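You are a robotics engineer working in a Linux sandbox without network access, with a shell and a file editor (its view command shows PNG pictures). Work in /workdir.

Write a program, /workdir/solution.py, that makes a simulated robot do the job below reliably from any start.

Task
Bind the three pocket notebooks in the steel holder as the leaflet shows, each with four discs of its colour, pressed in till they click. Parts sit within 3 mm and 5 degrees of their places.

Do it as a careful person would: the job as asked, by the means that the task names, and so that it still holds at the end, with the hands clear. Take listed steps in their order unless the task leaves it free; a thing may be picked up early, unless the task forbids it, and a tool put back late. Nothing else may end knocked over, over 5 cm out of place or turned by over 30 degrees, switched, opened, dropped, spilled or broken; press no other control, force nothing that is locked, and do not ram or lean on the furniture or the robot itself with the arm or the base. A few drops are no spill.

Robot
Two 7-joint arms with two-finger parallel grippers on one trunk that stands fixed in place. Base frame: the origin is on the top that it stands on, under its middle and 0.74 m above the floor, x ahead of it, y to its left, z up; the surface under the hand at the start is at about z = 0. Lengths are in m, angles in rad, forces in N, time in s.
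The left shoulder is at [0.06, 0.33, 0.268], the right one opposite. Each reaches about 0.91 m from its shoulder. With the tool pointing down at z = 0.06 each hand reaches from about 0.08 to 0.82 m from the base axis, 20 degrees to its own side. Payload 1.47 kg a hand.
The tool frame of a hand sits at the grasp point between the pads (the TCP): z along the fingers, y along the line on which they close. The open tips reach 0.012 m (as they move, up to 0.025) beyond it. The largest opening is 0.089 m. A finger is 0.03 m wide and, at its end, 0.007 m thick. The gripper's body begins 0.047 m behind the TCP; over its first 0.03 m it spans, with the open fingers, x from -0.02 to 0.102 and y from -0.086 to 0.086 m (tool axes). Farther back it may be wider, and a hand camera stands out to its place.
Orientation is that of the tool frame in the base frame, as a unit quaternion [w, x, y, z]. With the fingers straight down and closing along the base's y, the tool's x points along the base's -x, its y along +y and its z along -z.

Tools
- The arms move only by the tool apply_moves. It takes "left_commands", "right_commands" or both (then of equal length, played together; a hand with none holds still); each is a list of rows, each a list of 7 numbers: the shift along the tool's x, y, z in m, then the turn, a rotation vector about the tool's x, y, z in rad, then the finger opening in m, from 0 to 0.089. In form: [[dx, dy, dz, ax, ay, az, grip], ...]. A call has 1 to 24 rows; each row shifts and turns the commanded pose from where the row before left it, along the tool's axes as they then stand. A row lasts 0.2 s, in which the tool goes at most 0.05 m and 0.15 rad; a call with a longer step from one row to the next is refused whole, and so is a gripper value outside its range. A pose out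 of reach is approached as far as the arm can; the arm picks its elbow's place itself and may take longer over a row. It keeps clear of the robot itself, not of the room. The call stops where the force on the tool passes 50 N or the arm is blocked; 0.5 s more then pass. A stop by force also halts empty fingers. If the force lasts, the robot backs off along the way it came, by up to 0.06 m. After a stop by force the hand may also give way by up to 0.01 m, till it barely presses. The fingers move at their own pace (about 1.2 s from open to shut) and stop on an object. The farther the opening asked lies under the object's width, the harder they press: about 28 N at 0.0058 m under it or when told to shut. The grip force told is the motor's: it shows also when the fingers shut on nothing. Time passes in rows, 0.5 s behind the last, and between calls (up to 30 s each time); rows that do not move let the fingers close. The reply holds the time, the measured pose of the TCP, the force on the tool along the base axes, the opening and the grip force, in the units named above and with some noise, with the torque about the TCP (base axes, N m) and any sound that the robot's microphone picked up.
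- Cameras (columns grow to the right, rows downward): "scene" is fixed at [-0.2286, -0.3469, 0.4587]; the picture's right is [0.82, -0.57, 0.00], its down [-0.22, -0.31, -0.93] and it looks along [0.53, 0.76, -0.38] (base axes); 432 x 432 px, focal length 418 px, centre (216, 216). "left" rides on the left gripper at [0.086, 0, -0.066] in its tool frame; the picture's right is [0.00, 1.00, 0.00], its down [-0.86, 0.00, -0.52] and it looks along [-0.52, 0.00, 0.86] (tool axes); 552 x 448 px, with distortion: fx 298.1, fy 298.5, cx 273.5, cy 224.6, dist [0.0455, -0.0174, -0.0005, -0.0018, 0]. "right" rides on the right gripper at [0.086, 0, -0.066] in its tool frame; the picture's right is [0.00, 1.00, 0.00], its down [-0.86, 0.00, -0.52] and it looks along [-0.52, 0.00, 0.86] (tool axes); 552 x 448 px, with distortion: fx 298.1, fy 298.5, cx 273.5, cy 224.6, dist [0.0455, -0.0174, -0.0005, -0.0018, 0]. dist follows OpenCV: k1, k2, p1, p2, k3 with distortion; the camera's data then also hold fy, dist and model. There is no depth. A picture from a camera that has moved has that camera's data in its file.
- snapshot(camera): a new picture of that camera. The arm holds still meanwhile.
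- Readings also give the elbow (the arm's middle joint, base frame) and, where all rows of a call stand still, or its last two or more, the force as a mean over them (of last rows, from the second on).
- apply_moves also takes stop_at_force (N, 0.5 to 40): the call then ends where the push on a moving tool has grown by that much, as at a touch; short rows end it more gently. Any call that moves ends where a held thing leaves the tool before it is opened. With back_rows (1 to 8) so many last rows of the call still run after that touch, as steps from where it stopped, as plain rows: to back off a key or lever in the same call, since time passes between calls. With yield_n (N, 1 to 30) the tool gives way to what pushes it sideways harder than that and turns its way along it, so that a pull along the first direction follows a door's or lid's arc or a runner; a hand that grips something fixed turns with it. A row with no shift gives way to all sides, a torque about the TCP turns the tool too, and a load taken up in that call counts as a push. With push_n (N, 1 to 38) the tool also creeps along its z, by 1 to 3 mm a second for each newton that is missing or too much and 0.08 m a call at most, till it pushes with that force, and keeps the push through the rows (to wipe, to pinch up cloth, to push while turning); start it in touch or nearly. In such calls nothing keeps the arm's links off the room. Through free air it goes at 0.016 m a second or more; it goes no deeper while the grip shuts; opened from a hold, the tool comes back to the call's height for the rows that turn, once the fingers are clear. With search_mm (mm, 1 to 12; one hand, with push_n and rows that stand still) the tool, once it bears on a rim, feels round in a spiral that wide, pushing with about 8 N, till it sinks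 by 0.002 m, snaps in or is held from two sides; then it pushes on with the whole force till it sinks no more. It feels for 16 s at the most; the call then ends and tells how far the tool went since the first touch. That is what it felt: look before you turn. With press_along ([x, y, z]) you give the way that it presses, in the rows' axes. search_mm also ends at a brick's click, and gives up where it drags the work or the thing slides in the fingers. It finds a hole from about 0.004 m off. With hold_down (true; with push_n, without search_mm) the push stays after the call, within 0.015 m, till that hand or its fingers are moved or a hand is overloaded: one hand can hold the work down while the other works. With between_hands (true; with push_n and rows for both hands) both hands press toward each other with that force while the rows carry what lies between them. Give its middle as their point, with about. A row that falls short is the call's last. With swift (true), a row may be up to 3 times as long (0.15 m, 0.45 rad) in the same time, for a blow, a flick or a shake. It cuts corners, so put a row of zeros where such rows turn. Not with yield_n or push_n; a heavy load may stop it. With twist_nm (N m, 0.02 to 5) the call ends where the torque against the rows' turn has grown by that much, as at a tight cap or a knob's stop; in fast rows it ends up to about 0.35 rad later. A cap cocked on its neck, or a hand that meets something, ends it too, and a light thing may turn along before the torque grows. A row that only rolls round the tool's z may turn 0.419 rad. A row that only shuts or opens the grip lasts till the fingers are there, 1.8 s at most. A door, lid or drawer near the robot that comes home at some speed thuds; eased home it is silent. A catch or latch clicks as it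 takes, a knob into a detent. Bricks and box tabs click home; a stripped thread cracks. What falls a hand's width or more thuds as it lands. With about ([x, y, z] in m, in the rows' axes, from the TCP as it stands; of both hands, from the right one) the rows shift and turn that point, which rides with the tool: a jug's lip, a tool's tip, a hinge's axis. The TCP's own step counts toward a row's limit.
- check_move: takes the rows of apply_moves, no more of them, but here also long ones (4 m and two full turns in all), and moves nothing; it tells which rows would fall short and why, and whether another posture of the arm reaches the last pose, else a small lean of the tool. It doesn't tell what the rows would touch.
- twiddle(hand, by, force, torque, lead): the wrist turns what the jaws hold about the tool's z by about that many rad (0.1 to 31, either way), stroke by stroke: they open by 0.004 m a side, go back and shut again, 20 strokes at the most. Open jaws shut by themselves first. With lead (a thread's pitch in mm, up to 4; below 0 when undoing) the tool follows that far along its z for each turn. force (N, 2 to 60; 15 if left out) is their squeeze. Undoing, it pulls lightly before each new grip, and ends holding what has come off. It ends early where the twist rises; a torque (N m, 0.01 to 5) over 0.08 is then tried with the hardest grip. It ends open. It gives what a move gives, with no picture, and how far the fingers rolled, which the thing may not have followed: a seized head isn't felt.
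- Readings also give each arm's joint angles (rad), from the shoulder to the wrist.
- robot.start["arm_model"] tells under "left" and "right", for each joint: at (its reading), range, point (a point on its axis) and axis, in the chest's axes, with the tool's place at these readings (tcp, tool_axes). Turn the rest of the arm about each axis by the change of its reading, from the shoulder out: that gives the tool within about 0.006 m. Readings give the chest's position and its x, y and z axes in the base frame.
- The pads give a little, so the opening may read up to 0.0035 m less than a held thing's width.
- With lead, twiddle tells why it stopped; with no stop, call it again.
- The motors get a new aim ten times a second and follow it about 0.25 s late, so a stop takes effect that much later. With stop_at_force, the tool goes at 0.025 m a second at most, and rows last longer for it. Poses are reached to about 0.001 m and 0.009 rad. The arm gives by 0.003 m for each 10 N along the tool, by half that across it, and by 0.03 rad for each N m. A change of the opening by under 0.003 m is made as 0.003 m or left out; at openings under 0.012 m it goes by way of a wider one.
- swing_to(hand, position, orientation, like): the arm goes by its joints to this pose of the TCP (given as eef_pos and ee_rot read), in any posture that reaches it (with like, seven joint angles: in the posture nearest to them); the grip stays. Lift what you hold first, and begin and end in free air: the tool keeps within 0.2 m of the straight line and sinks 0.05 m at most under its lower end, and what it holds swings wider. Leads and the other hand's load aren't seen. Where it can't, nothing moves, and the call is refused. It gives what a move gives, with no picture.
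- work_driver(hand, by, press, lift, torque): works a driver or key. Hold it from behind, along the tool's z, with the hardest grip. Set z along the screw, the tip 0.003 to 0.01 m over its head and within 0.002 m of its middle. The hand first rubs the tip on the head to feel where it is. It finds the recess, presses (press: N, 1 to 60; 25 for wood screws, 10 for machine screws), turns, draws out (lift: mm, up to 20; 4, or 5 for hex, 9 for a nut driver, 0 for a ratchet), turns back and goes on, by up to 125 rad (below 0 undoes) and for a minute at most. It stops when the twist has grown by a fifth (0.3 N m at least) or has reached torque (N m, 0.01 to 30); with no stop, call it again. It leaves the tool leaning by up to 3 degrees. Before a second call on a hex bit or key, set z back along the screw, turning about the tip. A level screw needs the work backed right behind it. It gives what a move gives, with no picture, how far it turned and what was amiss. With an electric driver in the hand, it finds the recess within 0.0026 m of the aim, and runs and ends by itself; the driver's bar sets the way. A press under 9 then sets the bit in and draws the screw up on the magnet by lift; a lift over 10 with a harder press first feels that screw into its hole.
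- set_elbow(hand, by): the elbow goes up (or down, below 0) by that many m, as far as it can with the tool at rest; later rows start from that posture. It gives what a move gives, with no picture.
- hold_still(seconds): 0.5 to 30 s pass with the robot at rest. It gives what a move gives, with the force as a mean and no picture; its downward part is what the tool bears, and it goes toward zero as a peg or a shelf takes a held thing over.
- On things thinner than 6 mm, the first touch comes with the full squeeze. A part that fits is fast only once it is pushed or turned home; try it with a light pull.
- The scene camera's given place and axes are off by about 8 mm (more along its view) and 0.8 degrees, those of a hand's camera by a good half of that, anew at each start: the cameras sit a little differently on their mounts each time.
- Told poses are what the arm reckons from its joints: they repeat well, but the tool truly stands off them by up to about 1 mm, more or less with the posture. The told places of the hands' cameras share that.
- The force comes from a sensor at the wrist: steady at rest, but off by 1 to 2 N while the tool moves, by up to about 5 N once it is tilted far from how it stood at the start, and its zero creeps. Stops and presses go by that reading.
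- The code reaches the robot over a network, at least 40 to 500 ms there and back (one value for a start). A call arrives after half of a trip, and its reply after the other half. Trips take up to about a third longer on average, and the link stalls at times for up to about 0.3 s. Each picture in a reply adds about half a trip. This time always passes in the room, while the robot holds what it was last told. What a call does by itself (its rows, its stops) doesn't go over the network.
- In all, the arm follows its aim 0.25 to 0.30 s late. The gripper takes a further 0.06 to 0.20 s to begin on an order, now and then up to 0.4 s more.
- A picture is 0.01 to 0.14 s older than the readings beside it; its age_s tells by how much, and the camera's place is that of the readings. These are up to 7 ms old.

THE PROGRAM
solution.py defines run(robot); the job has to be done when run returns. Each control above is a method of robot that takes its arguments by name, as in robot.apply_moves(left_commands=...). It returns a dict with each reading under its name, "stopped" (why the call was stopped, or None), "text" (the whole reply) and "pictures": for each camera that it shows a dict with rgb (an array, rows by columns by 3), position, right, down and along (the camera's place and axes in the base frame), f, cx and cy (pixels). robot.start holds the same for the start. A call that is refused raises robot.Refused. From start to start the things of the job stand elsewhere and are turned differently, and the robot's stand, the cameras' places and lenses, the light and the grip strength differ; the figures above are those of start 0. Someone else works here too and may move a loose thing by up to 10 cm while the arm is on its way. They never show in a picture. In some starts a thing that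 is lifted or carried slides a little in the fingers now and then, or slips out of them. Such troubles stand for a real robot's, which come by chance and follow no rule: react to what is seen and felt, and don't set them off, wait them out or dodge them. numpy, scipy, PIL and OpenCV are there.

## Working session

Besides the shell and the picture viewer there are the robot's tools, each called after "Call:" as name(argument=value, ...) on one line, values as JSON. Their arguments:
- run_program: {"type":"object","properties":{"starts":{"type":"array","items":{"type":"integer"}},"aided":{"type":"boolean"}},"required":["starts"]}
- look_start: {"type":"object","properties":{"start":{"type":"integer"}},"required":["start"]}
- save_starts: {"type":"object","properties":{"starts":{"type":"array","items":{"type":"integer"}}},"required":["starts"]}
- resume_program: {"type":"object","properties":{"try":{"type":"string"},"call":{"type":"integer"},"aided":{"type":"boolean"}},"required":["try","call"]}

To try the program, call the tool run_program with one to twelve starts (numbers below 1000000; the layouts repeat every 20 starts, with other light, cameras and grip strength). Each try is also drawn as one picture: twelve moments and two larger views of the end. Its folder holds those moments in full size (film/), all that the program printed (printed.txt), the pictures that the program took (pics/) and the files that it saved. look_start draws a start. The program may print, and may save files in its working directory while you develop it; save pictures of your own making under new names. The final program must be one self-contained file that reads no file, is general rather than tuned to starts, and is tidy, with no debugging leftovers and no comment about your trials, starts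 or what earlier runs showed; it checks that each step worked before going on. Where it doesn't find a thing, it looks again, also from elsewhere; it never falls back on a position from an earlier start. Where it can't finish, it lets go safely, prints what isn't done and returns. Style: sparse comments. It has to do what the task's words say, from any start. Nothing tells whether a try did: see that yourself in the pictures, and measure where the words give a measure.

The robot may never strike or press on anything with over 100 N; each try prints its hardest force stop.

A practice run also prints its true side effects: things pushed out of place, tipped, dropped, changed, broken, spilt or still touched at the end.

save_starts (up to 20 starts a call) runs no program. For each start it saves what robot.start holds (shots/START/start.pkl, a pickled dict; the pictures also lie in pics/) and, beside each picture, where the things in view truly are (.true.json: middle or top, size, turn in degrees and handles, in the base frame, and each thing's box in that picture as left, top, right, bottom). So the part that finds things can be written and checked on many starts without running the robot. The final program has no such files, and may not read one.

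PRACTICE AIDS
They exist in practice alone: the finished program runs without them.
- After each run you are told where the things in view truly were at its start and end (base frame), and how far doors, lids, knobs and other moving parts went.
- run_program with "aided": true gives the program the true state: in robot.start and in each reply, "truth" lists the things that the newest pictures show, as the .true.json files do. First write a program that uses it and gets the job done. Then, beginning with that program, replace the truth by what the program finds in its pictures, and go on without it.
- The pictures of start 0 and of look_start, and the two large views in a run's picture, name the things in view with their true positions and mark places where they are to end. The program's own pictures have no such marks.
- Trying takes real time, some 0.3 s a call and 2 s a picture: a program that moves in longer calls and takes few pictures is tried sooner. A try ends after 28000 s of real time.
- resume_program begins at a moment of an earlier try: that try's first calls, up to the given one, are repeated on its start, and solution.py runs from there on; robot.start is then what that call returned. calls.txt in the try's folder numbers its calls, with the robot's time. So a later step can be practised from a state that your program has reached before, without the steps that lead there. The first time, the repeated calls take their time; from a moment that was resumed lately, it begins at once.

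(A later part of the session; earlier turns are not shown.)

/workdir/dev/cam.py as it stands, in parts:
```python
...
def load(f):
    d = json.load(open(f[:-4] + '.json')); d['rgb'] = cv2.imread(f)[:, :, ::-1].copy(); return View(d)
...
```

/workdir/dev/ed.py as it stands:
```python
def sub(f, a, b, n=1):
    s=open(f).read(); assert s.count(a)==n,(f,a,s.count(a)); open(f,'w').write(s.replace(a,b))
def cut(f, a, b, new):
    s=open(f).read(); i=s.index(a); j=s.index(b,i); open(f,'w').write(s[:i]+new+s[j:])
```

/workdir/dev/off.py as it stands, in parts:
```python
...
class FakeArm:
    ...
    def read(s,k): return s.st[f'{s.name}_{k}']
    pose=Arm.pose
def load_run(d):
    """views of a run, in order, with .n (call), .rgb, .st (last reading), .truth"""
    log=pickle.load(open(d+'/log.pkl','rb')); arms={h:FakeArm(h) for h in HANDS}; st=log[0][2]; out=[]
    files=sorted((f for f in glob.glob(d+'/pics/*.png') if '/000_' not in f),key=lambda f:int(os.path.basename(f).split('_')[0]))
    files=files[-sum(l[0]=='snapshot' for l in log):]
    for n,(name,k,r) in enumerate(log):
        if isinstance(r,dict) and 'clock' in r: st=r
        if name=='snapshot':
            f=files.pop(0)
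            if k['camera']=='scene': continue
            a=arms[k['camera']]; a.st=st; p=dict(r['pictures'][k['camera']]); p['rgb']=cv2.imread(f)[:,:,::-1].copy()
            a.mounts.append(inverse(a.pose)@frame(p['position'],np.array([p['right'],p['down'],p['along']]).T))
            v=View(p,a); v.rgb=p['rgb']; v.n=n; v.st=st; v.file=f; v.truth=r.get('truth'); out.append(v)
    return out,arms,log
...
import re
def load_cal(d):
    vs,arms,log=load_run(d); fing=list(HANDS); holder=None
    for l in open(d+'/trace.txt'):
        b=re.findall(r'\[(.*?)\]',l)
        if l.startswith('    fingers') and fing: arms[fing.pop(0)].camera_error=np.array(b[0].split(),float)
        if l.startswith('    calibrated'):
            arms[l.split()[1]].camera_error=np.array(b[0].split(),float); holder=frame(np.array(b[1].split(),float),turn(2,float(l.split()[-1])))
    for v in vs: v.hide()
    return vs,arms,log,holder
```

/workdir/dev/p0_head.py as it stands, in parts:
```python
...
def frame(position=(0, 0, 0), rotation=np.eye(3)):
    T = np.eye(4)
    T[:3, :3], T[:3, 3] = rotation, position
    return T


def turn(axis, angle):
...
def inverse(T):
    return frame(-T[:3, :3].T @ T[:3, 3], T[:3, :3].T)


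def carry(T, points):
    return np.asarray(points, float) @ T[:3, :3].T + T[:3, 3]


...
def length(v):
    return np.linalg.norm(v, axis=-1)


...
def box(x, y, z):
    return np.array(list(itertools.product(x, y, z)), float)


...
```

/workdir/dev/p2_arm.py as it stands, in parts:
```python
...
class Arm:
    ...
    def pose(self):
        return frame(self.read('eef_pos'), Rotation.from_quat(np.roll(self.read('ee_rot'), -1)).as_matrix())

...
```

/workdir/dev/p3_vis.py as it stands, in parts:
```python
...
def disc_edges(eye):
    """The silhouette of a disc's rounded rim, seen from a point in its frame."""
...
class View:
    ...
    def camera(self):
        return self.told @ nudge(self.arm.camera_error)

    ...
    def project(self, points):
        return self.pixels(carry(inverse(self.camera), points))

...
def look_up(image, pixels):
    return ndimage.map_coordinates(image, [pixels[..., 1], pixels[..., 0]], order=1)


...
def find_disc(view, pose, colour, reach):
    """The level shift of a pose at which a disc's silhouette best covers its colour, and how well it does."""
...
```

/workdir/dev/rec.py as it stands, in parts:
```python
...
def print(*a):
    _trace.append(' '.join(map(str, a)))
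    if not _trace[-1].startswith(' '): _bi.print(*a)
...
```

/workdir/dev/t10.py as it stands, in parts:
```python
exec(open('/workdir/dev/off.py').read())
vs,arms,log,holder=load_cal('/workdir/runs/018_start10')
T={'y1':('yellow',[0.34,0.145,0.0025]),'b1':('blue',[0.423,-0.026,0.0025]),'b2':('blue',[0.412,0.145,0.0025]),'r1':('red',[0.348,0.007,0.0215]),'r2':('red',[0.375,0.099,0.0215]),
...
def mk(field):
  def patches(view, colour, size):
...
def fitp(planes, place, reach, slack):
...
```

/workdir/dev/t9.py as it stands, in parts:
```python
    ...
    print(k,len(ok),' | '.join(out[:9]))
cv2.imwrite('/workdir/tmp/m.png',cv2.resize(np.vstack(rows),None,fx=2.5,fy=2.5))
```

Call:
run_program(starts=[3,4,19,10,6,11], aided=true)

```text
start 3: the program ran to its end; ended at 746 s after 547 calls; force stops 0; side effects: none; picture: runs/019_start3/film.png
truly, at the start (base frame, m): pocket notebook middle [0.333, 0.293, 0.049], turned -81.0 degrees; pocket notebook middle [0.397, 0.303, 0.049], turned -81.0 degrees; pocket notebook middle [0.269, 0.282, 0.049], turned -81.0 degrees; binding disc middle [0.189, -0.045, 0.026], turned -128.0 degrees; binding disc middle [0.119, -0.136, 0.026], turned -128.0 degrees; binding disc middle [0.191, -0.143, 0.026], turned -128.0 degrees; binding disc middle [0.264, -0.151, 0.026], turned -128.0 degrees; binding disc middle [0.142, -0.105, 0.026], turned -128.0 degrees; binding disc middle [0.238, -0.083, 0.026], turned -128.0 degrees; binding disc middle [0.168, -0.173, 0.026], turned -128.0 degrees; binding disc middle [0.287, -0.121, 0.026], turned -128.0 degrees; binding disc middle [0.165, -0.075, 0.026], turned -128.0 degrees; binding disc middle [0.215, -0.113, 0.026], turned -128.0 degrees; binding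 disc middle [0.241, -0.181, 0.026], turned -128.0 degrees; binding disc middle [0.217, -0.211, 0.026], turned -128.0 degrees; leaflet middle [0.577, 0.016, 0.133], turned -94.0 degrees
truly, at the end (base frame, m): pocket notebook middle [0.222, 0.074, 0.045], turned -90.0 degrees; pocket notebook middle [0.287, 0.074, 0.045], turned -90.0 degrees; pocket notebook middle [0.352, 0.074, 0.045], turned -90.0 degrees; binding disc middle [0.222, 0.036, 0.088], turned -90.0 degrees; binding disc middle [0.222, 0.113, 0.088], turned -89.0 degrees; binding disc middle [0.222, 0.062, 0.088], turned -90.0 degrees; binding disc middle [0.222, 0.087, 0.088], turned -90.0 degrees; binding disc middle [0.287, 0.062, 0.088], turned -90.0 degrees; binding disc middle [0.287, 0.036, 0.088], turned -90.0 degrees; binding disc middle [0.287, 0.113, 0.088], turned -90.0 degrees; binding disc middle [0.287, 0.087, 0.088], turned -90.0 degrees; binding disc middle [0.352, 0.036, 0.088], turned 90.0 degrees; binding disc middle [0.351, 0.113, 0.088], turned -90.0 degrees; binding disc middle [0.352, 0.062, 0.088], turned -90.0 degrees; binding disc middle [0.352, 0.087, 0.088], turned -90.0 degrees; short punch pin middle [0.352, -0.449, 0.03], turned -90.0 degrees
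setback: the left hand lost its part
setback: the blue disc is not where it was
stray blue [ 0.2157 -0.1131  0.0307] tilt 90 share 0.00 [('bind', [0.215, -0.112, 0.026], -128.0, 6)]
stray blue [ 0.2156 -0.1127  0.0291] tilt 88 share 0.00 [('bind', [0.215, -0.112, 0.026], -128.0, 6)]
setback: a blue part is not found
stray blue [ 0.2156 -0.1134  0.0298] tilt 90 share 0.00 [('bind', [0.215, -0.112, 0.026], -128.0, 6)]
stray blue [ 0.2155 -0.1129  0.0279] tilt 90 share 0.00 [('bind', [0.215, -0.112, 0.026], -128.0, 6)]
setback: a blue part is not found
stray blue [ 0.2157 -0.1135  0.0299] tilt 89 share 0.00 [('bind', [0.215, -0.112, 0.026], -128.0, 6)]
stray blue [ 0.2156 -0.1129  0.0276] tilt 90 share 0.66 [('bind', [0.215, -0.112, 0.026], -128.0, 6)]
setback: a blue part is not found
stray blue [ 0.2158 -0.1135  0.0296] tilt 90 share 0.00 [('bind', [0.215, -0.112, 0.026], -128.0, 6)]
stray blue [ 0.2157 -0.113   0.0279] tilt 90 share 0.70 [('bind', [0.215, -0.112, 0.026], -128.0, 6)]
ways 40 0 40 [('left', np.float64(0.27))] #517
all three notebooks are bound

start 4: the program ran to its end; ended at 540 s after 354 calls; force stops 0; side effects: none; picture: runs/019_start4/film.png
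truly, at the start (base frame, m): pocket notebook middle [0.306, 0.195, 0.049], turned -83.0 degrees; pocket notebook middle [0.371, 0.203, 0.049], turned -83.0 degrees; pocket notebook middle [0.242, 0.188, 0.049], turned -83.0 degrees; binding disc middle [0.151, -0.181, 0.026], turned -74.0 degrees; binding disc middle [0.182, -0.291, 0.026], turned -74.0 degrees; binding disc middle [0.231, -0.237, 0.026], turned -74.0 degrees; binding disc middle [0.28, -0.184, 0.026], turned -74.0 degrees; binding disc middle [0.171, -0.254, 0.026], turned -74.0 degrees; binding disc middle [0.21, -0.164, 0.026], turned -74.0 degrees; binding disc middle [0.241, -0.274, 0.026], turned -74.0 degrees; binding disc middle [0.27, -0.147, 0.026], turned -74.0 degrees; binding disc middle [0.161, -0.218, 0.026], turned -74.0 degrees; binding disc middle [0.221, -0.201, 0.026], turned -74.0 degrees; binding disc middle [0.291, -0.221, 0.026], turned -74.0 degrees; binding disc middle [0.301, -0.257, 0.026], turned -74.0 degrees; leaflet middle [0.543, -0.15, 0.133], turned -79.0 degrees
truly, at the end (base frame, m): pocket notebook middle [0.222, -0.026, 0.045], turned -90.0 degrees; pocket notebook middle [0.287, -0.026, 0.045], turned -90.0 degrees; pocket notebook middle [0.352, -0.025, 0.045], turned -90.0 degrees; binding disc middle [0.222, -0.013, 0.088], turned -90.0 degrees; binding disc middle [0.222, 0.013, 0.088], turned -90.0 degrees; binding disc middle [0.222, -0.038, 0.088], turned -90.0 degrees; binding disc middle [0.222, -0.064, 0.088], turned -90.0 degrees; binding disc middle [0.287, 0.013, 0.088], turned -90.0 degrees; binding disc middle [0.287, -0.038, 0.088], turned -90.0 degrees; binding disc middle [0.287, -0.013, 0.088], turned -90.0 degrees; binding disc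 middle [0.287, -0.064, 0.088], turned -90.0 degrees; binding disc middle [0.352, 0.013, 0.088], turned -90.0 degrees; binding disc middle [0.352, -0.013, 0.088], turned -90.0 degrees; binding disc middle [0.352, -0.063, 0.088], turned 90.0 degrees; binding disc middle [0.352, -0.038, 0.088], turned 90.0 degrees; short punch pin middle [0.352, -0.549, 0.03], turned -90.0 degrees
all three notebooks are bound

start 19: the program ran to its end; ended at 606 s after 367 calls; force stops 0; side effects: none; picture: runs/019_start19/film.png
truly, at the start (base frame, m): pocket notebook middle [0.19, 0.482, 0.049], turned -64.0 degrees; pocket notebook middle [0.248, 0.511, 0.049], turned -64.0 degrees; pocket notebook middle [0.131, 0.453, 0.049], turned -64.0 degrees; binding disc middle [0.19, 0.178, 0.026], turned -104.0 degrees; binding disc middle [0.162, 0.068, 0.026], turned -104.0 degrees; binding disc middle [0.232, 0.089, 0.026], turned -104.0 degrees; binding disc middle [0.301, 0.111, 0.026], turned -104.0 degrees; binding disc middle [0.172, 0.105, 0.026], turned -104.0 degrees; binding disc middle [0.251, 0.163, 0.026], turned -104.0 degrees; binding disc middle [0.222, 0.053, 0.026], turned -104.0 degrees; binding disc middle [0.311, 0.148, 0.026], turned -104.0 degrees; binding disc middle [0.181, 0.142, 0.026], turned -104.0 degrees; binding disc middle [0.241, 0.126, 0.026], turned -104.0 degrees; binding disc middle [0.292, 0.074, 0.026], turned -104.0 degrees; binding disc middle [0.282, 0.037, 0.026], turned -104.0 degrees; thumb nut middle [0.357, -0.06, 0.017], turned 90.0 degrees
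truly, at the end (base frame, m): pocket notebook middle [0.222, 0.325, 0.045], turned -90.0 degrees; pocket notebook middle [0.287, 0.325, 0.045], turned -90.0 degrees; pocket notebook middle [0.352, 0.326, 0.045], turned -90.0 degrees; binding disc middle [0.222, 0.363, 0.088], turned -90.0 degrees; binding disc middle [0.222, 0.338, 0.088], turned -90.0 degrees; binding disc middle [0.222, 0.312, 0.088], turned -90.0 degrees; binding disc middle [0.222, 0.287, 0.088], turned -90.0 degrees; binding disc middle [0.287, 0.363, 0.088], turned -89.0 degrees; binding disc middle [0.287, 0.337, 0.088], turned -90.0 degrees; binding disc middle [0.287, 0.312, 0.088], turned -90.0 degrees; binding disc middle [0.287, 0.287, 0.088], turned -90.0 degrees; binding disc middle [0.352, 0.364, 0.088], turned 90.0 degrees; binding disc middle [0.352, 0.338, 0.088], turned -90.0 degrees; binding disc middle [0.352, 0.287, 0.088], turned -90.0 degrees; binding disc middle [0.352, 0.313, 0.088], turned -90.0 degrees; short punch pin middle [0.352, -0.307, 0.03], turned -90.0 degrees
setback: the left hand lost its part
all three notebooks are bound

start 10: the program ran to its end; ended at 561 s after 423 calls; force stops 0; side effects: none; picture: runs/019_start10/film.png
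truly, at the start (base frame, m): pocket notebook middle [0.365, 0.471, 0.049], turned -65.0 degrees; pocket notebook middle [0.424, 0.498, 0.049], turned -65.0 degrees; pocket notebook middle [0.306, 0.443, 0.049], turned -65.0 degrees; binding disc middle [0.25, 0.069, 0.026], turned -64.0 degrees; binding disc middle [0.3, -0.034, 0.026], turned -64.0 degrees; binding disc middle [0.339, 0.027, 0.026], turned -64.0 degrees; binding disc middle [0.379, 0.089, 0.026], turned -64.0 degrees; binding disc middle [0.283, 0.0, 0.026], turned -64.0 degrees; binding disc middle [0.306, 0.096, 0.026], turned -64.0 degrees; binding disc middle [0.356, -0.007, 0.026], turned -64.0 degrees; binding disc middle [0.362, 0.123, 0.026], turned -64.0 degrees; binding disc middle [0.267, 0.035, 0.026], turned -64.0 degrees; binding disc middle [0.323, 0.062, 0.026], turned -64.0 degrees; binding disc middle [0.395, 0.054, 0.026], turned -64.0 degrees; binding disc middle [0.412, 0.02, 0.026], turned -64.0 degrees; thumb nut middle [0.407, -0.11, 0.017], turned 90.0 degrees
truly, at the end (base frame, m): pocket notebook middle [0.272, 0.274, 0.045], turned -90.0 degrees; pocket notebook middle [0.337, 0.274, 0.045], turned -90.0 degrees; pocket notebook middle [0.402, 0.274, 0.045], turned -90.0 degrees; binding disc middle [0.272, 0.312, 0.088], turned -90.0 degrees; binding disc middle [0.272, 0.287, 0.088], turned 90.0 degrees; binding disc middle [0.272, 0.262, 0.088], turned -90.0 degrees; binding disc middle [0.272, 0.236, 0.088], turned -90.0 degrees; binding disc middle [0.337, 0.287, 0.088], turned -90.0 degrees; binding disc middle [0.337, 0.262, 0.088], turned 90.0 degrees; binding disc middle [0.337, 0.236, 0.088], turned -90.0 degrees; binding disc middle [0.337, 0.312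, 0.088], turned 90.0 degrees; binding disc middle [0.402, 0.287, 0.088], turned -90.0 degrees; binding disc middle [0.402, 0.262, 0.088], turned -90.0 degrees; binding disc middle [0.402, 0.236, 0.088], turned -90.0 degrees; binding disc middle [0.402, 0.313, 0.088], turned 90.0 degrees; short punch pin middle [0.402, -0.357, 0.03], turned -90.0 degrees
setback: the left hand lost its part
setback: the yellow disc is not where it was
stray yellow [0.3675 0.116  0.0217] tilt 10 share 0.86 [('bind', [0.368, 0.117, 0.022], 65.0, 90)]
ways 0 72 72 [('right', np.float64(0.12))] #285
all three notebooks are bound

start 6: the program ran to its end; ended at 573 s after 356 calls; force stops 0; side effects: none; picture: runs/019_start6/film.png
truly, at the start (base frame, m): pocket notebook middle [0.322, 0.265, 0.049], turned -84.0 degrees; pocket notebook middle [0.387, 0.272, 0.049], turned -84.0 degrees; pocket notebook middle [0.258, 0.259, 0.049], turned -84.0 degrees; binding disc middle [0.124, -0.128, 0.026], turned -59.0 degrees; binding disc middle [0.183, -0.226, 0.026], turned -59.0 degrees; binding disc middle [0.216, -0.161, 0.026], turned -59.0 degrees; binding disc middle [0.249, -0.096, 0.026], turned -59.0 degrees; binding disc middle [0.163, -0.193, 0.026], turned -59.0 degrees; binding disc middle [0.177, -0.096, 0.026], turned -59.0 degrees; binding disc middle [0.236, -0.194, 0.026], turned -59.0 degrees; binding disc middle [0.23, -0.064, 0.026], turned -59.0 degrees; binding disc middle [0.143, -0.161, 0.026], turned -59.0 degrees; binding disc middle [0.196, -0.129, 0.026], turned -59.0 degrees; binding disc middle [0.269, -0.129, 0.026], turned -59.0 degrees; binding disc middle [0.289, -0.161, 0.026], turned -59.0 degrees; leaflet middle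 [0.571, 0.125, 0.133], turned -89.0 degrees
truly, at the end (base frame, m): pocket notebook middle [0.222, 0.075, 0.045], turned -90.0 degrees; pocket notebook middle [0.287, 0.075, 0.045], turned -90.0 degrees; pocket notebook middle [0.352, 0.074, 0.045], turned -90.0 degrees; binding disc middle [0.222, 0.087, 0.088], turned -90.0 degrees; binding disc middle [0.222, 0.113, 0.088], turned -90.0 degrees; binding disc middle [0.222, 0.062, 0.088], turned -90.0 degrees; binding disc middle [0.222, 0.036, 0.088], turned -90.0 degrees; binding disc middle [0.287, 0.113, 0.088], turned -90.0 degrees; binding disc middle [0.287, 0.087, 0.088], turned -90.0 degrees; binding disc middle [0.287, 0.062, 0.088], turned -90.0 degrees; binding disc middle [0.287, 0.036, 0.088], turned -90.0 degrees; binding disc middle [0.352, 0.113, 0.088], turned 90.0 degrees; binding disc middle [0.352, 0.087, 0.088], turned -90.0 degrees; binding disc middle [0.352, 0.036, 0.088], turned -90.0 degrees; binding disc middle [0.352, 0.062, 0.088], turned -90.0 degrees; short punch pin middle [0.352, -0.449, 0.03], turned -90.0 degrees
all three notebooks are bound

start 11: the program ran to its end; ended at 452 s after 342 calls; force stops 0; side effects: none; picture: runs/019_start11/film.png
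truly, at the start (base frame, m): pocket notebook middle [0.32, 0.543, 0.049], turned -120.0 degrees; pocket notebook middle [0.376, 0.511, 0.049], turned -120.0 degrees; pocket notebook middle [0.264, 0.576, 0.049], turned -120.0 degrees; binding disc middle [0.222, 0.112, 0.026], turned -55.0 degrees; binding disc middle [0.288, 0.019, 0.026], turned -55.0 degrees; binding disc middle [0.316, 0.086, 0.026], turned -55.0 degrees; binding disc middle [0.345, 0.152, 0.026], turned -55.0 degrees; binding disc middle [0.266, 0.05, 0.026], turned -55.0 degrees; binding disc middle [0.273, 0.148, 0.026], turned -55.0 degrees; binding disc middle [0.338, 0.055, 0.026], turned -55.0 degrees; binding disc middle [0.324, 0.184, 0.026], turned -55.0 degrees; binding disc middle [0.244, 0.081, 0.026], turned -55.0 degrees; binding disc middle [0.295, 0.117, 0.026], turned -55.0 degrees; binding disc middle [0.367, 0.121, 0.026], turned -55.0 degrees; binding disc middle [0.389, 0.09, 0.026], turned -55.0 degrees; notebook rack middle [0.32, 0.543, 0.013], turned -120.0 degrees
truly, at the end (base frame, m): pocket notebook middle [0.271, 0.324, 0.045], turned -90.0 degrees; pocket notebook middle [0.337, 0.325, 0.045], turned -90.0 degrees; pocket notebook middle [0.402, 0.326, 0.045], turned -90.0 degrees; binding disc middle [0.271, 0.363, 0.088], turned -90.0 degrees; binding disc middle [0.271, 0.337, 0.088], turned -90.0 degrees; binding disc middle [0.271, 0.312, 0.088], turned 90.0 degrees; binding disc middle [0.271, 0.286, 0.088], turned -90.0 degrees; binding disc middle [0.337, 0.338, 0.088], turned -90.0 degrees; binding disc middle [0.337, 0.363, 0.088], turned -89.0 degrees; binding disc middle [0.337, 0.312, 0.088], turned -89.0 degrees; binding disc middle [0.337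, 0.287, 0.088], turned -89.0 degrees; binding disc middle [0.401, 0.364, 0.088], turned 90.0 degrees; binding disc middle [0.402, 0.313, 0.088], turned -90.0 degrees; binding disc middle [0.402, 0.288, 0.088], turned -90.0 degrees; binding disc middle [0.401, 0.339, 0.088], turned 90.0 degrees; short punch pin middle [0.402, -0.307, 0.03], turned -90.0 degrees
all three notebooks are bound
```

```bash
cd /workdir/dev; grep -n "setback\|   at \|^    seat\|^    tray\|find_tray" ../runs/019_start3/trace.txt | cut -c1-230 | head -40; grep -n -B8 "is not where it was" ../runs/019_start3/trace.txt ../runs/019_start10/trace.txt| cut -c1-260
```

```text
9:    find_tray [ 0.2029 -0.1279] 0.78747725
13:    tray [ 0.2026 -0.1279] 0.97366023 rybryrbybbry
123:    seat [ 0.0007 -0.0003  0.    ] 0.9452644 [ 0.1883 -0.0456  0.026 ] [('bind', [0.189, -0.045, 0.026], -128.0, 6)]
151:    seat [ 0.0004 -0.0006  0.    ] 0.9271708 [ 0.191  -0.1437  0.026 ] [('bind', [0.191, -0.143, 0.026], -128.0, 6)]
179:    seat [ 0.0011 -0.0008  0.    ] 0.9331589 [ 0.2638 -0.1517  0.026 ] [('bind', [0.264, -0.151, 0.026], -128.0, 6)]
206:    seat [ 0.0005 -0.0006  0.    ] 0.8912647 [ 0.1188 -0.1363  0.026 ] [('bind', [0.119, -0.136, 0.026], -128.0, 6)]
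233:    seat [ 0.0006 -0.0009  0.    ] 0.92455786 [ 0.2372 -0.0837  0.026 ] [('bind', [0.238, -0.083, 0.026], -128.0, 6)]
260:    seat [ 0.0001 -0.0004  0.    ] 0.83669996 [ 0.1417 -0.1058  0.026 ] [('bind', [0.142, -0.105, 0.026], -128.0, 6)]
288:    seat [ 0.0011 -0.0009  0.    ] 0.87244517 [ 0.2868 -0.1216  0.026 ] [('bind', [0.287, -0.121, 0.026], -128.0, 6)]
316:    seat [ 0.0005 -0.0008  0.    ] 0.90784407 [ 0.1679 -0.1741  0.026 ] [('bind', [0.168, -0.173, 0.026], -128.0, 6)]
344:    seat [ 0.0002 -0.0007  0.    ] 0.99155134 [ 0.1646 -0.0758  0.026 ] [('bind', [0.165, -0.075, 0.026], -128.0, 6)]
349:setback: the left hand lost its part
350:   at fit_disc ('blue', 0) #273 []
356:    find_tray [ 0.2021 -0.1273] 1.0
359:    tray [ 0.2022 -0.1272] 1.0 --b---b-bb--
366:    seat [0.0003 0.0006 0.    ] 0.81144714 [ 0.1655 -0.0739  0.026 ] [('bind', [0.166, -0.074, 0.026], -128.0, 11)]
395:    seat [0.0045 0.0002 0.    ] 0.52505857 [ 0.2175 -0.1148  0.026 ] [('bind', [0.215, -0.112, 0.026], -128.0, 6)]
396:setback: the blue disc is not where it was
397:   at fit_disc ('blue', 1) #308 []
402:    find_tray [ 0.2031 -0.1271] 1.0
405:    tray [ 0.2028 -0.127 ] 0.97596157 --------bb--
408:    tray [ 0.2025 -0.126 ] 1.0 --------bb--
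414:    tray [ 0.2037 -0.1271] 0.92429125 --------bb--
425:    seat [ 0.0014 -0.0009  0.    ] 0.68848556 [ 0.2413 -0.1819  0.026 ] [('bind', [0.241, -0.18, 0.026], -128.0, 6)]
454:    seat [ 0.0003 -0.0012  0.    ] 0.89290637 [ 0.2168 -0.2113  0.026 ] [('bind', [0.217, -0.21, 0.026], -128.0, 6)]
511:setback: a blue part is not found
512:   at fit_disc ('blue', 3) #403 []
515:    find_tray [ 0.2029 -0.1262] 1.0
518:    tray [ 0.2022 -0.126 ] 1.0 ------------
521:    tray [ 0.2026 -0.1273] 1.0 ------------
526:    tray [ 0.2037 -0.1272] 1.0 ------------
564:setback: a blue part is not found
565:   at fit_disc ('blue', 3) #448 []
568:    find_tray [ 0.2026 -0.1262] 1.0
571:    tray [ 0.2025 -0.1261] 1.0 ------------
574:    tray [ 0.2025 -0.1271] 1.0 ------------
579:    tray [ 0.2033 -0.1271] 0.9519231 ------------
618:setback: a blue part is not found
619:   at fit_disc ('blue', 3) #494 []
622:    find_tray [ 0.2028 -0.126 ] 1.0
../runs/019_start3/trace.txt-388-  #304 snapshot left
../runs/019_start3/trace.txt-389-    after [ 0.0022 -0.0005  0.    ] 0.7104364 [('bind', [0.352, 0.036, 0.088], 90.0, 7)]
../runs/019_start3/trace.txt-390-    DISC blue left 0.11450757994495485 -1.2246467991473532e-16
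../runs/019_start3/trace.txt-391-  #305 swing l t396 0  [0.2145, -0.1113, 0.1574] F [0.6, -0.3, -0.1] op 0.0179 0.0 q [1.15, 0.08, 0.09, 2.16, -0.0, 0.9, -2.57] dq 0.09 
../runs/019_start3/trace.txt-392-  #306 check_move every row is in reach
../runs/019_start3/trace.txt-393-  #307 apply l t398 5  [0.214, -0.1119, 0.0936] F [1.0, -0.1, 0.1] op 0.0179 0.1  
../runs/019_start3/trace.txt-394-  #308 snapshot left
../runs/019_start3/trace.txt-395-    seat [0.0045 0.0002 0.    ] 0.52505857 [ 0.2175 -0.1148  0.026 ] [('bind', [0.215, -0.112, 0.026], -128.0, 6)]
../runs/019_start3/trace.txt:396:setback: the blue disc is not where it was
--
../runs/019_start10/trace.txt-239-    tray [0.329  0.0441] 1.0 -yb-y-bybb-y
../runs/019_start10/trace.txt-240-    DISC yellow left 0.16035794934427744 -1.2246467991473532e-16
../runs/019_start10/trace.txt-241-  #186 apply l t246 2  [0.2843, 0.0444, 0.186] F [0.0, 0.1, -0.1] op 0.0185 0.0  
../runs/019_start10/trace.txt-242-  #187 swing l t247 0  [0.3599, 0.1228, 0.1575] F [-0.2, 0.2, 0.1] op 0.0185 0.0 q [0.82, -0.26, -0.21, 2.52, -0.07, 0.88, 1.11] dq 0.06 
../runs/019_start10/trace.txt-243-  #188 check_move every row is in reach
../runs/019_start10/trace.txt-244-  #189 apply l t249 5  [0.3599, 0.1231, 0.0936] F [-0.1, 0.1, -0.1] op 0.0185 0.1  
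../runs/019_start10/trace.txt-245-  #190 snapshot left
../runs/019_start10/trace.txt-246-    seat [0.0005 0.0005 0.    ] 0.22336237 [0.36   0.1231 0.026 ] [('bind', [0.368, 0.117, 0.022], 101.0, 90)]
../runs/019_start10/trace.txt:247:setback: the yellow disc is not where it was
```

```bash
cd /workdir/dev; cat > t11.py <<'EOF'
exec(open('/workdir/dev/off.py').read())
rows=[]
for run,calls,c in (('019_start3',(308,329,352),'blue'),('019_start10',(185,190),'yellow')):
    vs,arms,log,holder=load_cal('/workdir/runs/'+run)
    for n in calls:
        v=min(vs,key=lambda v:abs(v.n-n))
        s=np.s_[90:290,175:375]
        rows.append(np.vstack([v.rgb[s][:,:,::-1],np.uint8(255*v.kinds[c][s])[...,None].repeat(3,2)]))
cv2.imwrite('/workdir/tmp/m.png',cv2.resize(np.hstack(rows),None,fx=1.5,fy=1.5))
EOF
python3 t11.py; sed -n 415,426p ../runs/019_start3/trace.txt | cut -c1-150
```

```text
    DISC blue left 0.2608927797474992 -1.2246467991473532e-16
  #322 apply l t420 2  [0.3234, 0.4735, 0.328] F [0.9, -0.2, -0.2] op 0.0179 0.0  
  #323 swing r t422 0  [0.3544, -0.3904, 0.3281] F [0.0, -0.2, -0.1] op 0.0889 0.1 q [-0.2, -0.61, -0.0, 2.3, -0.0, 1.45, 0.0] dq 0.01 
  #324 swing l t424 0  [0.4352, 0.315, 0.3391] F [0.4, -0.2, 0.0] op 0.0179 0.0 q [-0.03, -0.49, 0.06, 2.23, 0.03, 1.24, -0.68] dq 0.01 
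  #325 swing l t426 0  [0.4545, 0.1305, 0.3099] F [0.5, -0.2, 0.2] op 0.0179 0.0 q [0.34, -0.25, 0.11, 2.11, 0.03, 1.13, -1.32] dq 0.01 
  #326 swing l t428 0  [0.3743, -0.0649, 0.2657] F [0.5, -0.2, 0.0] op 0.0179 0.0 q [0.6, -0.03, 0.3, 2.01, 0.02, 1.0, -1.96] dq 0.15 
  #327 swing l t429 0  [0.2403, -0.1798, 0.1575] F [0.8, -0.3, 0.3] op 0.0179 0.1 q [1.05, 0.31, 0.2, 1.86, -0.07, 0.98, -2.53] dq 0.04 
  #328 check_move every row is in reach
  #329 apply l t432 5  [0.241, -0.1804, 0.0936] F [0.9, 0.0, 0.2] op 0.0179 0.3  
  #330 snapshot left
    seat [ 0.0014 -0.0009  0.    ] 0.68848556 [ 0.2413 -0.1819  0.026 ] [('bind', [0.241, -0.18, 0.026], -128.0, 6)]
  #331 apply l t433 1  [0.2415, -0.1819, 0.072] F [0.7, -0.5, 0.0] op 0.0179 0.0  
```

View /workdir/tmp/m.png

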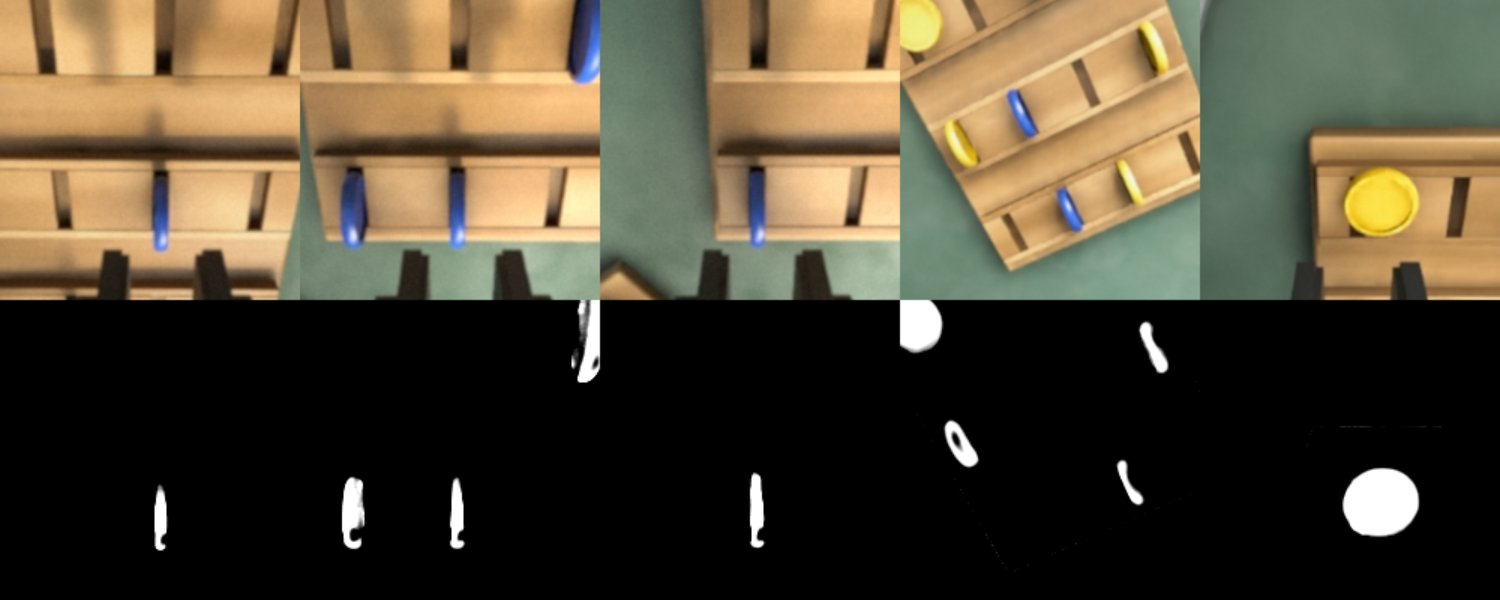

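```bash
cd /workdir/dev; cat > mkset.py <<'EOF'
# collects hover pictures (seat / after) with truth from aided runs
exec(open('/workdir/dev/off.py').read())
import ast
S=[]
for d in sorted(glob.glob('/workdir/runs/*')):
    if not os.path.exists(d+'/trace.txt') or int(os.path.basename(d)[:3])<12 or os.path.basename(d)[:3] in('015','016','017','018'): continue
    L=open(d+'/trace.txt').read().split('\n')
    vs,arms,log,holder=load_cal(d); byn={v.n:v for v in vs}; col=None
    for i,l in enumerate(L):
        if l.startswith('    DISC'): col=l.split()[1]
        if l.startswith(('    seat','    after')) and 'snapshot' in L[i-1] and "[('" in l:
            v=byn[int(L[i-1].split()[0][1:])]; t=ast.literal_eval(l[l.index("[('"):])[0]
            p=dict(log[v.n][2]['pictures'][v.arm.name]); 
            S.append(dict(run=os.path.basename(d),n=v.n,kind=l.split()[0],col=col,t=t,pic=p,file=v.file,st={k:x for k,x in v.st.items() if k.startswith(v.arm.name)},arm=v.arm.name,err=v.arm.camera_error,mount=v.arm.mount))
pickle.dump(S,open('/workdir/tmp/hov.pkl','wb')); print(len(S),len({s['run'] for s in S}))
EOF
python3 mkset.py; nproc; ls /workdir/shots | wc -l
```

```text
329 16
2
20
```

```bash
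cd /workdir/dev; cat > t12.py <<'EOF'
exec(open('/workdir/dev/off.py').read())
S=pickle.load(open('/workdir/tmp/hov.pkl','rb'))
def view_of(s,aug=None):
    a=FakeArm(s['arm']); a.st=s['st']; a.camera_error=s['err']; a.mounts=[s['mount']]
    p=dict(s['pic']); p['rgb']=cv2.imread(s['file'])[:,:,::-1].copy()
    if aug: p['rgb']=aug(p['rgb'])
    v=View(p,a); v.rgb=p['rgb']; return v
def tint(v,c):
    r,g,b=np.moveaxis(cv2.GaussianBlur(np.float32(v.rgb),(0,0),.6),2,0); top=np.maximum(np.maximum(r,g),b)+12
    return {'red':(r-1.6*g+.6*b)/top/.35,'yellow':np.minimum(2*g-r-b,r-b)/top/.25,'blue':(b-np.maximum(r,g))/top/.45}[c]
def fd2(view, pose, colour, reach):
    steps = np.linspace(-reach, reach, 49)
    shifts = box(steps, steps, [0]) @ pose[:3, :3]
    shape = disc_edges(carry(inverse(pose), view.camera[:3, 3]))
    pixels = view.project(carry(pose, shifts[:, None, None] + shape[:, 0] + [[[-1e-3]], [[1e-3]]] * shape[:, 2]))
    inside, outside = np.moveaxis(look_up(tint(view,colour), pixels), 1, 0)
    score = np.tanh(1.5*(inside - outside)).mean(1)
    weight = np.exp(30 * (score - score.max()))
    return pose @ frame(weight @ shifts / weight.sum()), score.max()
if __name__=='__main__':
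  augs={'none':None,'warmblur':lambda im:np.uint8((cv2.GaussianBlur(np.float32(im),(0,0),.8)*[1.06,1,.93]).clip(0,255)),'coldblur':lambda im:np.uint8((cv2.GaussianBlur(np.float32(im),(0,0),.8)*[.94,1,1.07]).clip(0,255))}
  for an,aug in augs.items():
    R={}
    for s in S:
        if aug and s['kind']=='after' : continue
        v=view_of(s,aug); t=s['t']; pose=frame(t[1],turn(2,np.radians(t[2]+90)))
        if t[3] is not None and t[3]>45 and t[1][2]<.024: print('flat',s['run'],find_disc(v,pose,s['col'],.008)[1],fd2(v,pose,s['col'],.008)[1]); continue
        for name,f in (('old',find_disc),('new',fd2)):
            P,sc=f(v,pose,s['col'],.008 if s['kind']=='seat' else .004)
            R.setdefault((s['kind'],s['col'],name),[]).append([*(inverse(pose)@P)[:2,3]*1e3,sc])
    for k in sorted(R):
        a=np.array(R[k]); print(an,k,len(a),'x %.1f..%.1f y %.1f..%.1f score min %.2f med %.2f'%(a[:,0].min(),a[:,0].max(),a[:,1].min(),a[:,1].max(),a[:,2].min(),np.median(a[:,2])))
EOF
time python3 t12.py
```

```text
flat 019_start10 0.2809601 0.4442199
flat 019_start10 0.25918368 0.39569384
none ('after', 'blue', 'new') 52 x -2.1..2.9 y -1.0..1.3 score min 0.46 med 0.56
none ('after', 'blue', 'old') 52 x -1.6..2.4 y -0.9..1.4 score min 0.48 med 0.58
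none ('after', 'red', 'new') 56 x -1.6..3.2 y -1.7..2.2 score min 0.61 med 0.71
none ('after', 'red', 'old') 56 x -2.5..2.7 y -1.9..2.4 score min 0.49 med 0.56
none ('after', 'yellow', 'new') 52 x -3.2..3.0 y -1.4..2.3 score min 0.59 med 0.73
none ('after', 'yellow', 'old') 52 x -1.5..2.6 y -1.3..2.5 score min 0.29 med 0.53
none ('seat', 'blue', 'new') 54 x -1.3..1.5 y -1.3..0.9 score min 0.79 med 0.96
none ('seat', 'blue', 'old') 54 x -1.8..4.1 y -1.3..1.0 score min 0.53 med 0.96
none ('seat', 'red', 'new') 59 x -1.0..2.1 y -1.3..1.4 score min 0.84 med 0.94
none ('seat', 'red', 'old') 59 x -1.3..1.8 y -1.2..1.4 score min 0.70 med 0.92
none ('seat', 'yellow', 'new') 54 x -1.7..1.8 y -0.9..1.4 score min 0.68 med 0.93
none ('seat', 'yellow', 'old') 54 x -1.3..2.0 y -1.0..1.4 score min 0.71 med 0.94
flat 019_start10 0.2688447 0.45851356
flat 019_start10 0.262045 0.4045009
warmblur ('seat', 'blue', 'new') 54 x -1.4..1.5 y -1.3..0.9 score min 0.83 med 0.96
warmblur ('seat', 'blue', 'old') 54 x -1.8..5.3 y -1.2..0.9 score min 0.41 med 0.88
warmblur ('seat', 'red', 'new') 59 x -1.0..2.1 y -1.3..1.4 score min 0.81 med 0.91
warmblur ('seat', 'red', 'old') 59 x -1.6..1.9 y -1.2..1.4 score min 0.64 med 0.87
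warmblur ('seat', 'yellow', 'new') 54 x -2.3..1.8 y -1.0..1.4 score min 0.72 med 0.89
warmblur ('seat', 'yellow', 'old') 54 x -2.4..2.0 y -1.0..1.4 score min 0.50 med 0.88
flat 019_start10 0.30491027 0.4687418
flat 019_start10 0.2612444 0.45146406
coldblur ('seat', 'blue', 'new') 54 x -1.2..1.4 y -1.3..0.9 score min 0.75 med 0.94
coldblur ('seat', 'blue', 'old') 54 x -1.8..2.4 y -1.4..0.9 score min 0.60 med 0.98
coldblur ('seat', 'red', 'new') 59 x -1.0..2.1 y -1.3..1.4 score min 0.84 med 0.93
coldblur ('seat', 'red', 'old') 59 x -1.2..1.7 y -1.2..1.4 score min 0.77 med 0.94
coldblur ('seat', 'yellow', 'new') 54 x -1.5..1.9 y -0.9..2.4 score min 0.58 med 0.93
coldblur ('seat', 'yellow', 'old') 54 x -0.9..2.1 y -1.0..1.5 score min 0.60 med 0.86
real	0m44.086s
user	0m39.983s
sys	0m2.148s
```

```bash
cd /workdir/dev; python3 - <<'EOF'
s=open('t10.py').read()
i=s.index("def ch(")
s=s[:i]+'''
def tint(v,c):
    r,g,b=np.moveaxis(cv2.GaussianBlur(np.float32(v.rgb),(0,0),.6),2,0); top=np.maximum(np.maximum(r,g),b)+OFF
    return {'red':(r-1.6*g+.6*b)/top/.35,'yellow':np.minimum(2*g-r-b,r-b)/top/.25,'blue':(b-np.maximum(r,g))/top/.45}[c]
def mid(it,w):
  def f(v,c):
    t=tint(v,c); hi,lo=cv2.dilate(t,None,iterations=it),cv2.erode(t,None,iterations=it); seed={'red':.7,'yellow':1,'blue':.3}[c]
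    return np.where((hi>seed)&(v.free>0),t-np.minimum(w*hi+(1-w)*lo,1.3*seed),-1)
  return f
def ch(v,c):
    chroma = cv2.GaussianBlur(v.chroma[c], (0, 0), 0.6) * v.free
    return chroma - np.maximum(.3 * v.brightness, .18 * cv2.dilate(chroma, None, iterations=3))
v3=load_cal('/workdir/runs/019_start3')[0]; v10=load_cal('/workdir/runs/019_start10')[0]
good=lambda vs,a,b:[v for v in vs if a<v.n<b and v.opening>.08 and v.camera[2,3]<.3]
T={k:(*x,sel) for k,x in T.items()}
T['bs']=('blue',[.215,-.112,.026],good(v3,355,520)); T['yf']=('yellow',[.368,.117,.0215],good(v10,180,286)); T['ys']=('yellow',[.412,.02,.026],good(v10,0,215))
for name,f,OFF in (('chroma',ch,0),('mid3',mid(3,.5),12),('mid3 40',mid(3,.5),40)):
  print(name); patches=mk(f)
  for k,(c,p,sel) in T.items():
    p=np.array(p); ok=[]
    for v in sel:
        if length(v.camera[:3,3]-p)>.33: continue
        m=[x for x in patches(v,c,.028) if length(x[0]-p)<.025]
        if m: ok.append((v,m[0]))
    out=[]
    for i in range(len(ok)-3):
        P,sh,bias=fitp(np.concatenate([m[1] for _,m in ok[i:i+4]]),ok[i][1][0],disc_reach,.0007)
        out.append('z%.0f t%.0f s%.2f b%.1f'%((P[2,3]-p[2])*1e3,np.degrees(np.arccos(P[2,2])),sh,bias*1e3))
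    print(' ',k,len(ok),'|'.join(out[:12:2] if len(out)>6 else out))
'''
open('t10.py','w').write(s)
EOF
python3 t10.py
```

```text
bash:  4425 Killed                     python3 t10.py
```

```bash
cd /workdir/dev; free -m | head -2; cat /sys/fs/cgroup/memory.max; python3 - <<'EOF'
from ed import *
sub('off.py','def load_run(d):','def load_run(d,keep=lambda n,st,p:True):')
sub('off.py',"            v=View(p,a);","            if not keep(n,a.read('opening'),p): continue\n            v=View(p,a);")
sub('off.py','def load_cal(d):\n    vs,arms,log=load_run(d)','def load_cal(d,*k):\n    vs,arms,log=load_run(d,*k)')
s=open('t10.py').read()
s=s.replace("start10')","start10',K)").replace("start3')","start3',K)").replace("vs,arms,log,holder=","K=lambda n,o,p:o>.08 and p['position'][2]<.3\nvs,arms,log,holder=")
open('t10.py','w').write(s)
EOF
python3 t10.py
```

```text
               total        used        free      shared  buff/cache   available
Mem:            3984         244        3840          13          48        3740
chroma
  y1 19 z2 t3 s0.96 b0.2|z3 t2 s0.90 b0.1|z2 t2 s0.85 b0.2|z2 t3 s0.79 b0.1|z2 t4 s0.79 b0.0|z2 t0 s0.86 b0.1
  b1 6 z1 t8 s0.74 b-0.3|z1 t6 s0.82 b-0.2|z1 t7 s0.79 b-0.1
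  b2 16 z2 t5 s0.94 b-0.1|z2 t6 s0.98 b0.1|z2 t4 s1.00 b0.1|z2 t3 s0.85 b-0.1|z2 t3 s0.77 b-0.1|z1 t7 s0.77 b0.2
  r1 13 z1 t6 s0.75 b0.5|z1 t7 s0.73 b0.6|z1 t4 s0.78 b0.6|z0 t5 s0.84 b0.7|z1 t4 s0.53 b0.7
  r2 17 z1 t6 s0.95 b0.8|z2 t5 s0.82 b0.6|z1 t2 s0.85 b0.6|z1 t4 s0.76 b0.5|z2 t4 s0.76 b0.6|z0 t6 s0.77 b0.5
  rs 7 z-2 t76 s0.69 b-2.3|z-2 t75 s0.68 b-2.5|z-2 t75 s0.58 b-2.4|z-0 t78 s0.64 b-2.4
  buf 8 z1 t35 s0.59 b-1.1|z2 t31 s0.64 b-1.6|z1 t41 s0.64 b-0.8|z2 t33 s0.59 b-1.4|z-0 t43 s0.55 b-0.7
  bs 25 z3 t88 s0.74 b-1.1|z1 t89 s0.76 b-0.6|z-1 t88 s0.81 b-0.3|z4 t90 s0.66 b-0.9|z2 t89 s0.69 b-0.8|z1 t89 s0.77 b-0.7
  yf 9 z0 t5 s0.98 b0.3|z1 t4 s0.96 b0.4|z1 t5 s1.00 b0.5|z1 t6 s0.87 b0.6|z2 t8 s0.85 b0.7|z1 t6 s0.87 b0.6
  ys 0 
mid3
  y1 18 z2 t2 s0.87 b1.3|z1 t2 s0.82 b1.5|z2 t1 s0.81 b1.5|z2 t3 s0.72 b1.3|z1 t3 s0.80 b1.3|z1 t1 s0.81 b1.3
  b1 6 z1 t2 s0.90 b0.3|z1 t2 s0.88 b0.2|z1 t1 s0.92 b0.2
  b2 17 z1 t1 s1.00 b0.4|z2 t1 s0.97 b0.3|z1 t0 s0.88 b0.2|z1 t1 s0.82 b0.3|z1 t1 s0.94 b0.3|z0 t3 s0.79 b0.3
  r1 11 z0 t3 s0.81 b0.2|z-0 t3 s0.82 b0.1|z0 t2 s0.88 b0.1|z0 t2 s0.80 b0.0
  r2 17 z1 t3 s0.91 b0.2|z1 t5 s0.89 b0.4|z1 t3 s0.95 b0.4|z1 t2 s0.92 b0.3|z1 t2 s0.82 b0.4|z0 t3 s0.81 b0.2
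  rs 9 z4 t87 s0.83 b-0.3|z2 t89 s0.88 b-0.0|z3 t87 s0.85 b-0.4|z3 t89 s0.73 b-0.1|z4 t87 s0.78 b-0.4|z4 t88 s0.78 b-0.2
  buf 8 z3 t25 s0.53 b-1.8|z6 t12 s0.72 b-2.9|z5 t35 s0.71 b-1.8|z4 t25 s0.68 b-2.4|z4 t25 s0.60 b-2.4
  bs 25 z1 t89 s0.77 b-0.4|z0 t90 s0.74 b-0.2|z-1 t90 s0.75 b-0.1|z3 t89 s0.75 b-0.6|z1 t90 s0.74 b-0.4|z0 t90 s0.82 b-0.2
  yf 9 z-0 t2 s0.97 b0.2|z1 t3 s0.96 b0.0|z1 t3 s0.96 b0.0|z1 t3 s0.95 b0.0|z1 t2 s0.94 b-0.1|z1 t3 s0.95 b-0.0
  ys 0 
mid3 40
  y1 18 z1 t4 s0.91 b1.4|z2 t4 s0.79 b1.3|z1 t2 s0.80 b1.4|z1 t2 s0.81 b1.5|z3 t14 s0.74 b1.0|z1 t2 s0.71 b1.0
  b1 6 z1 t2 s0.87 b0.3|z1 t2 s0.86 b0.2|z1 t0 s0.89 b0.1
  b2 16 z1 t2 s1.00 b0.3|z2 t1 s0.99 b0.2|z1 t2 s1.00 b0.2|z1 t1 s0.93 b0.2|z1 t1 s0.84 b0.1|z0 t3 s0.86 b0.3
  r1 13 z0 t2 s0.86 b0.0|z0 t2 s0.75 b0.1|z0 t2 s0.82 b-0.1|z0 t3 s0.82 b-0.1|z0 t2 s0.84 b-0.1
  r2 17 z1 t2 s0.89 b0.1|z1 t2 s0.84 b0.2|z0 t3 s0.91 b0.2|z1 t2 s0.92 b0.1|z1 t1 s0.84 b0.1|z0 t2 s0.74 b0.1
  rs 9 z2 t89 s0.85 b-0.2|z2 t89 s0.88 b-0.2|z2 t89 s0.86 b-0.3|z3 t89 s0.73 b-0.3|z4 t86 s0.74 b-0.6|z4 t87 s0.73 b-0.5
  buf 8 z3 t28 s0.55 b-1.7|z7 t11 s0.72 b-3.0|z5 t35 s0.72 b-1.8|z4 t23 s0.66 b-2.5|z5 t24 s0.64 b-2.6
  bs 25 z1 t89 s0.78 b-0.3|z0 t90 s0.74 b-0.2|z-1 t90 s0.74 b-0.1|z3 t89 s0.78 b-0.6|z1 t90 s0.74 b-0.3|z0 t89 s0.86 b-0.2
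  yf 9 z-0 t3 s0.99 b0.2|z1 t3 s0.97 b-0.0|z1 t3 s0.95 b-0.0|z1 t3 s0.95 b-0.0|z1 t3 s0.93 b-0.1|z1 t3 s0.95 b-0.1
  ys 0 cat: /sys/fs/cgroup/memory.max: No such file or directory
```

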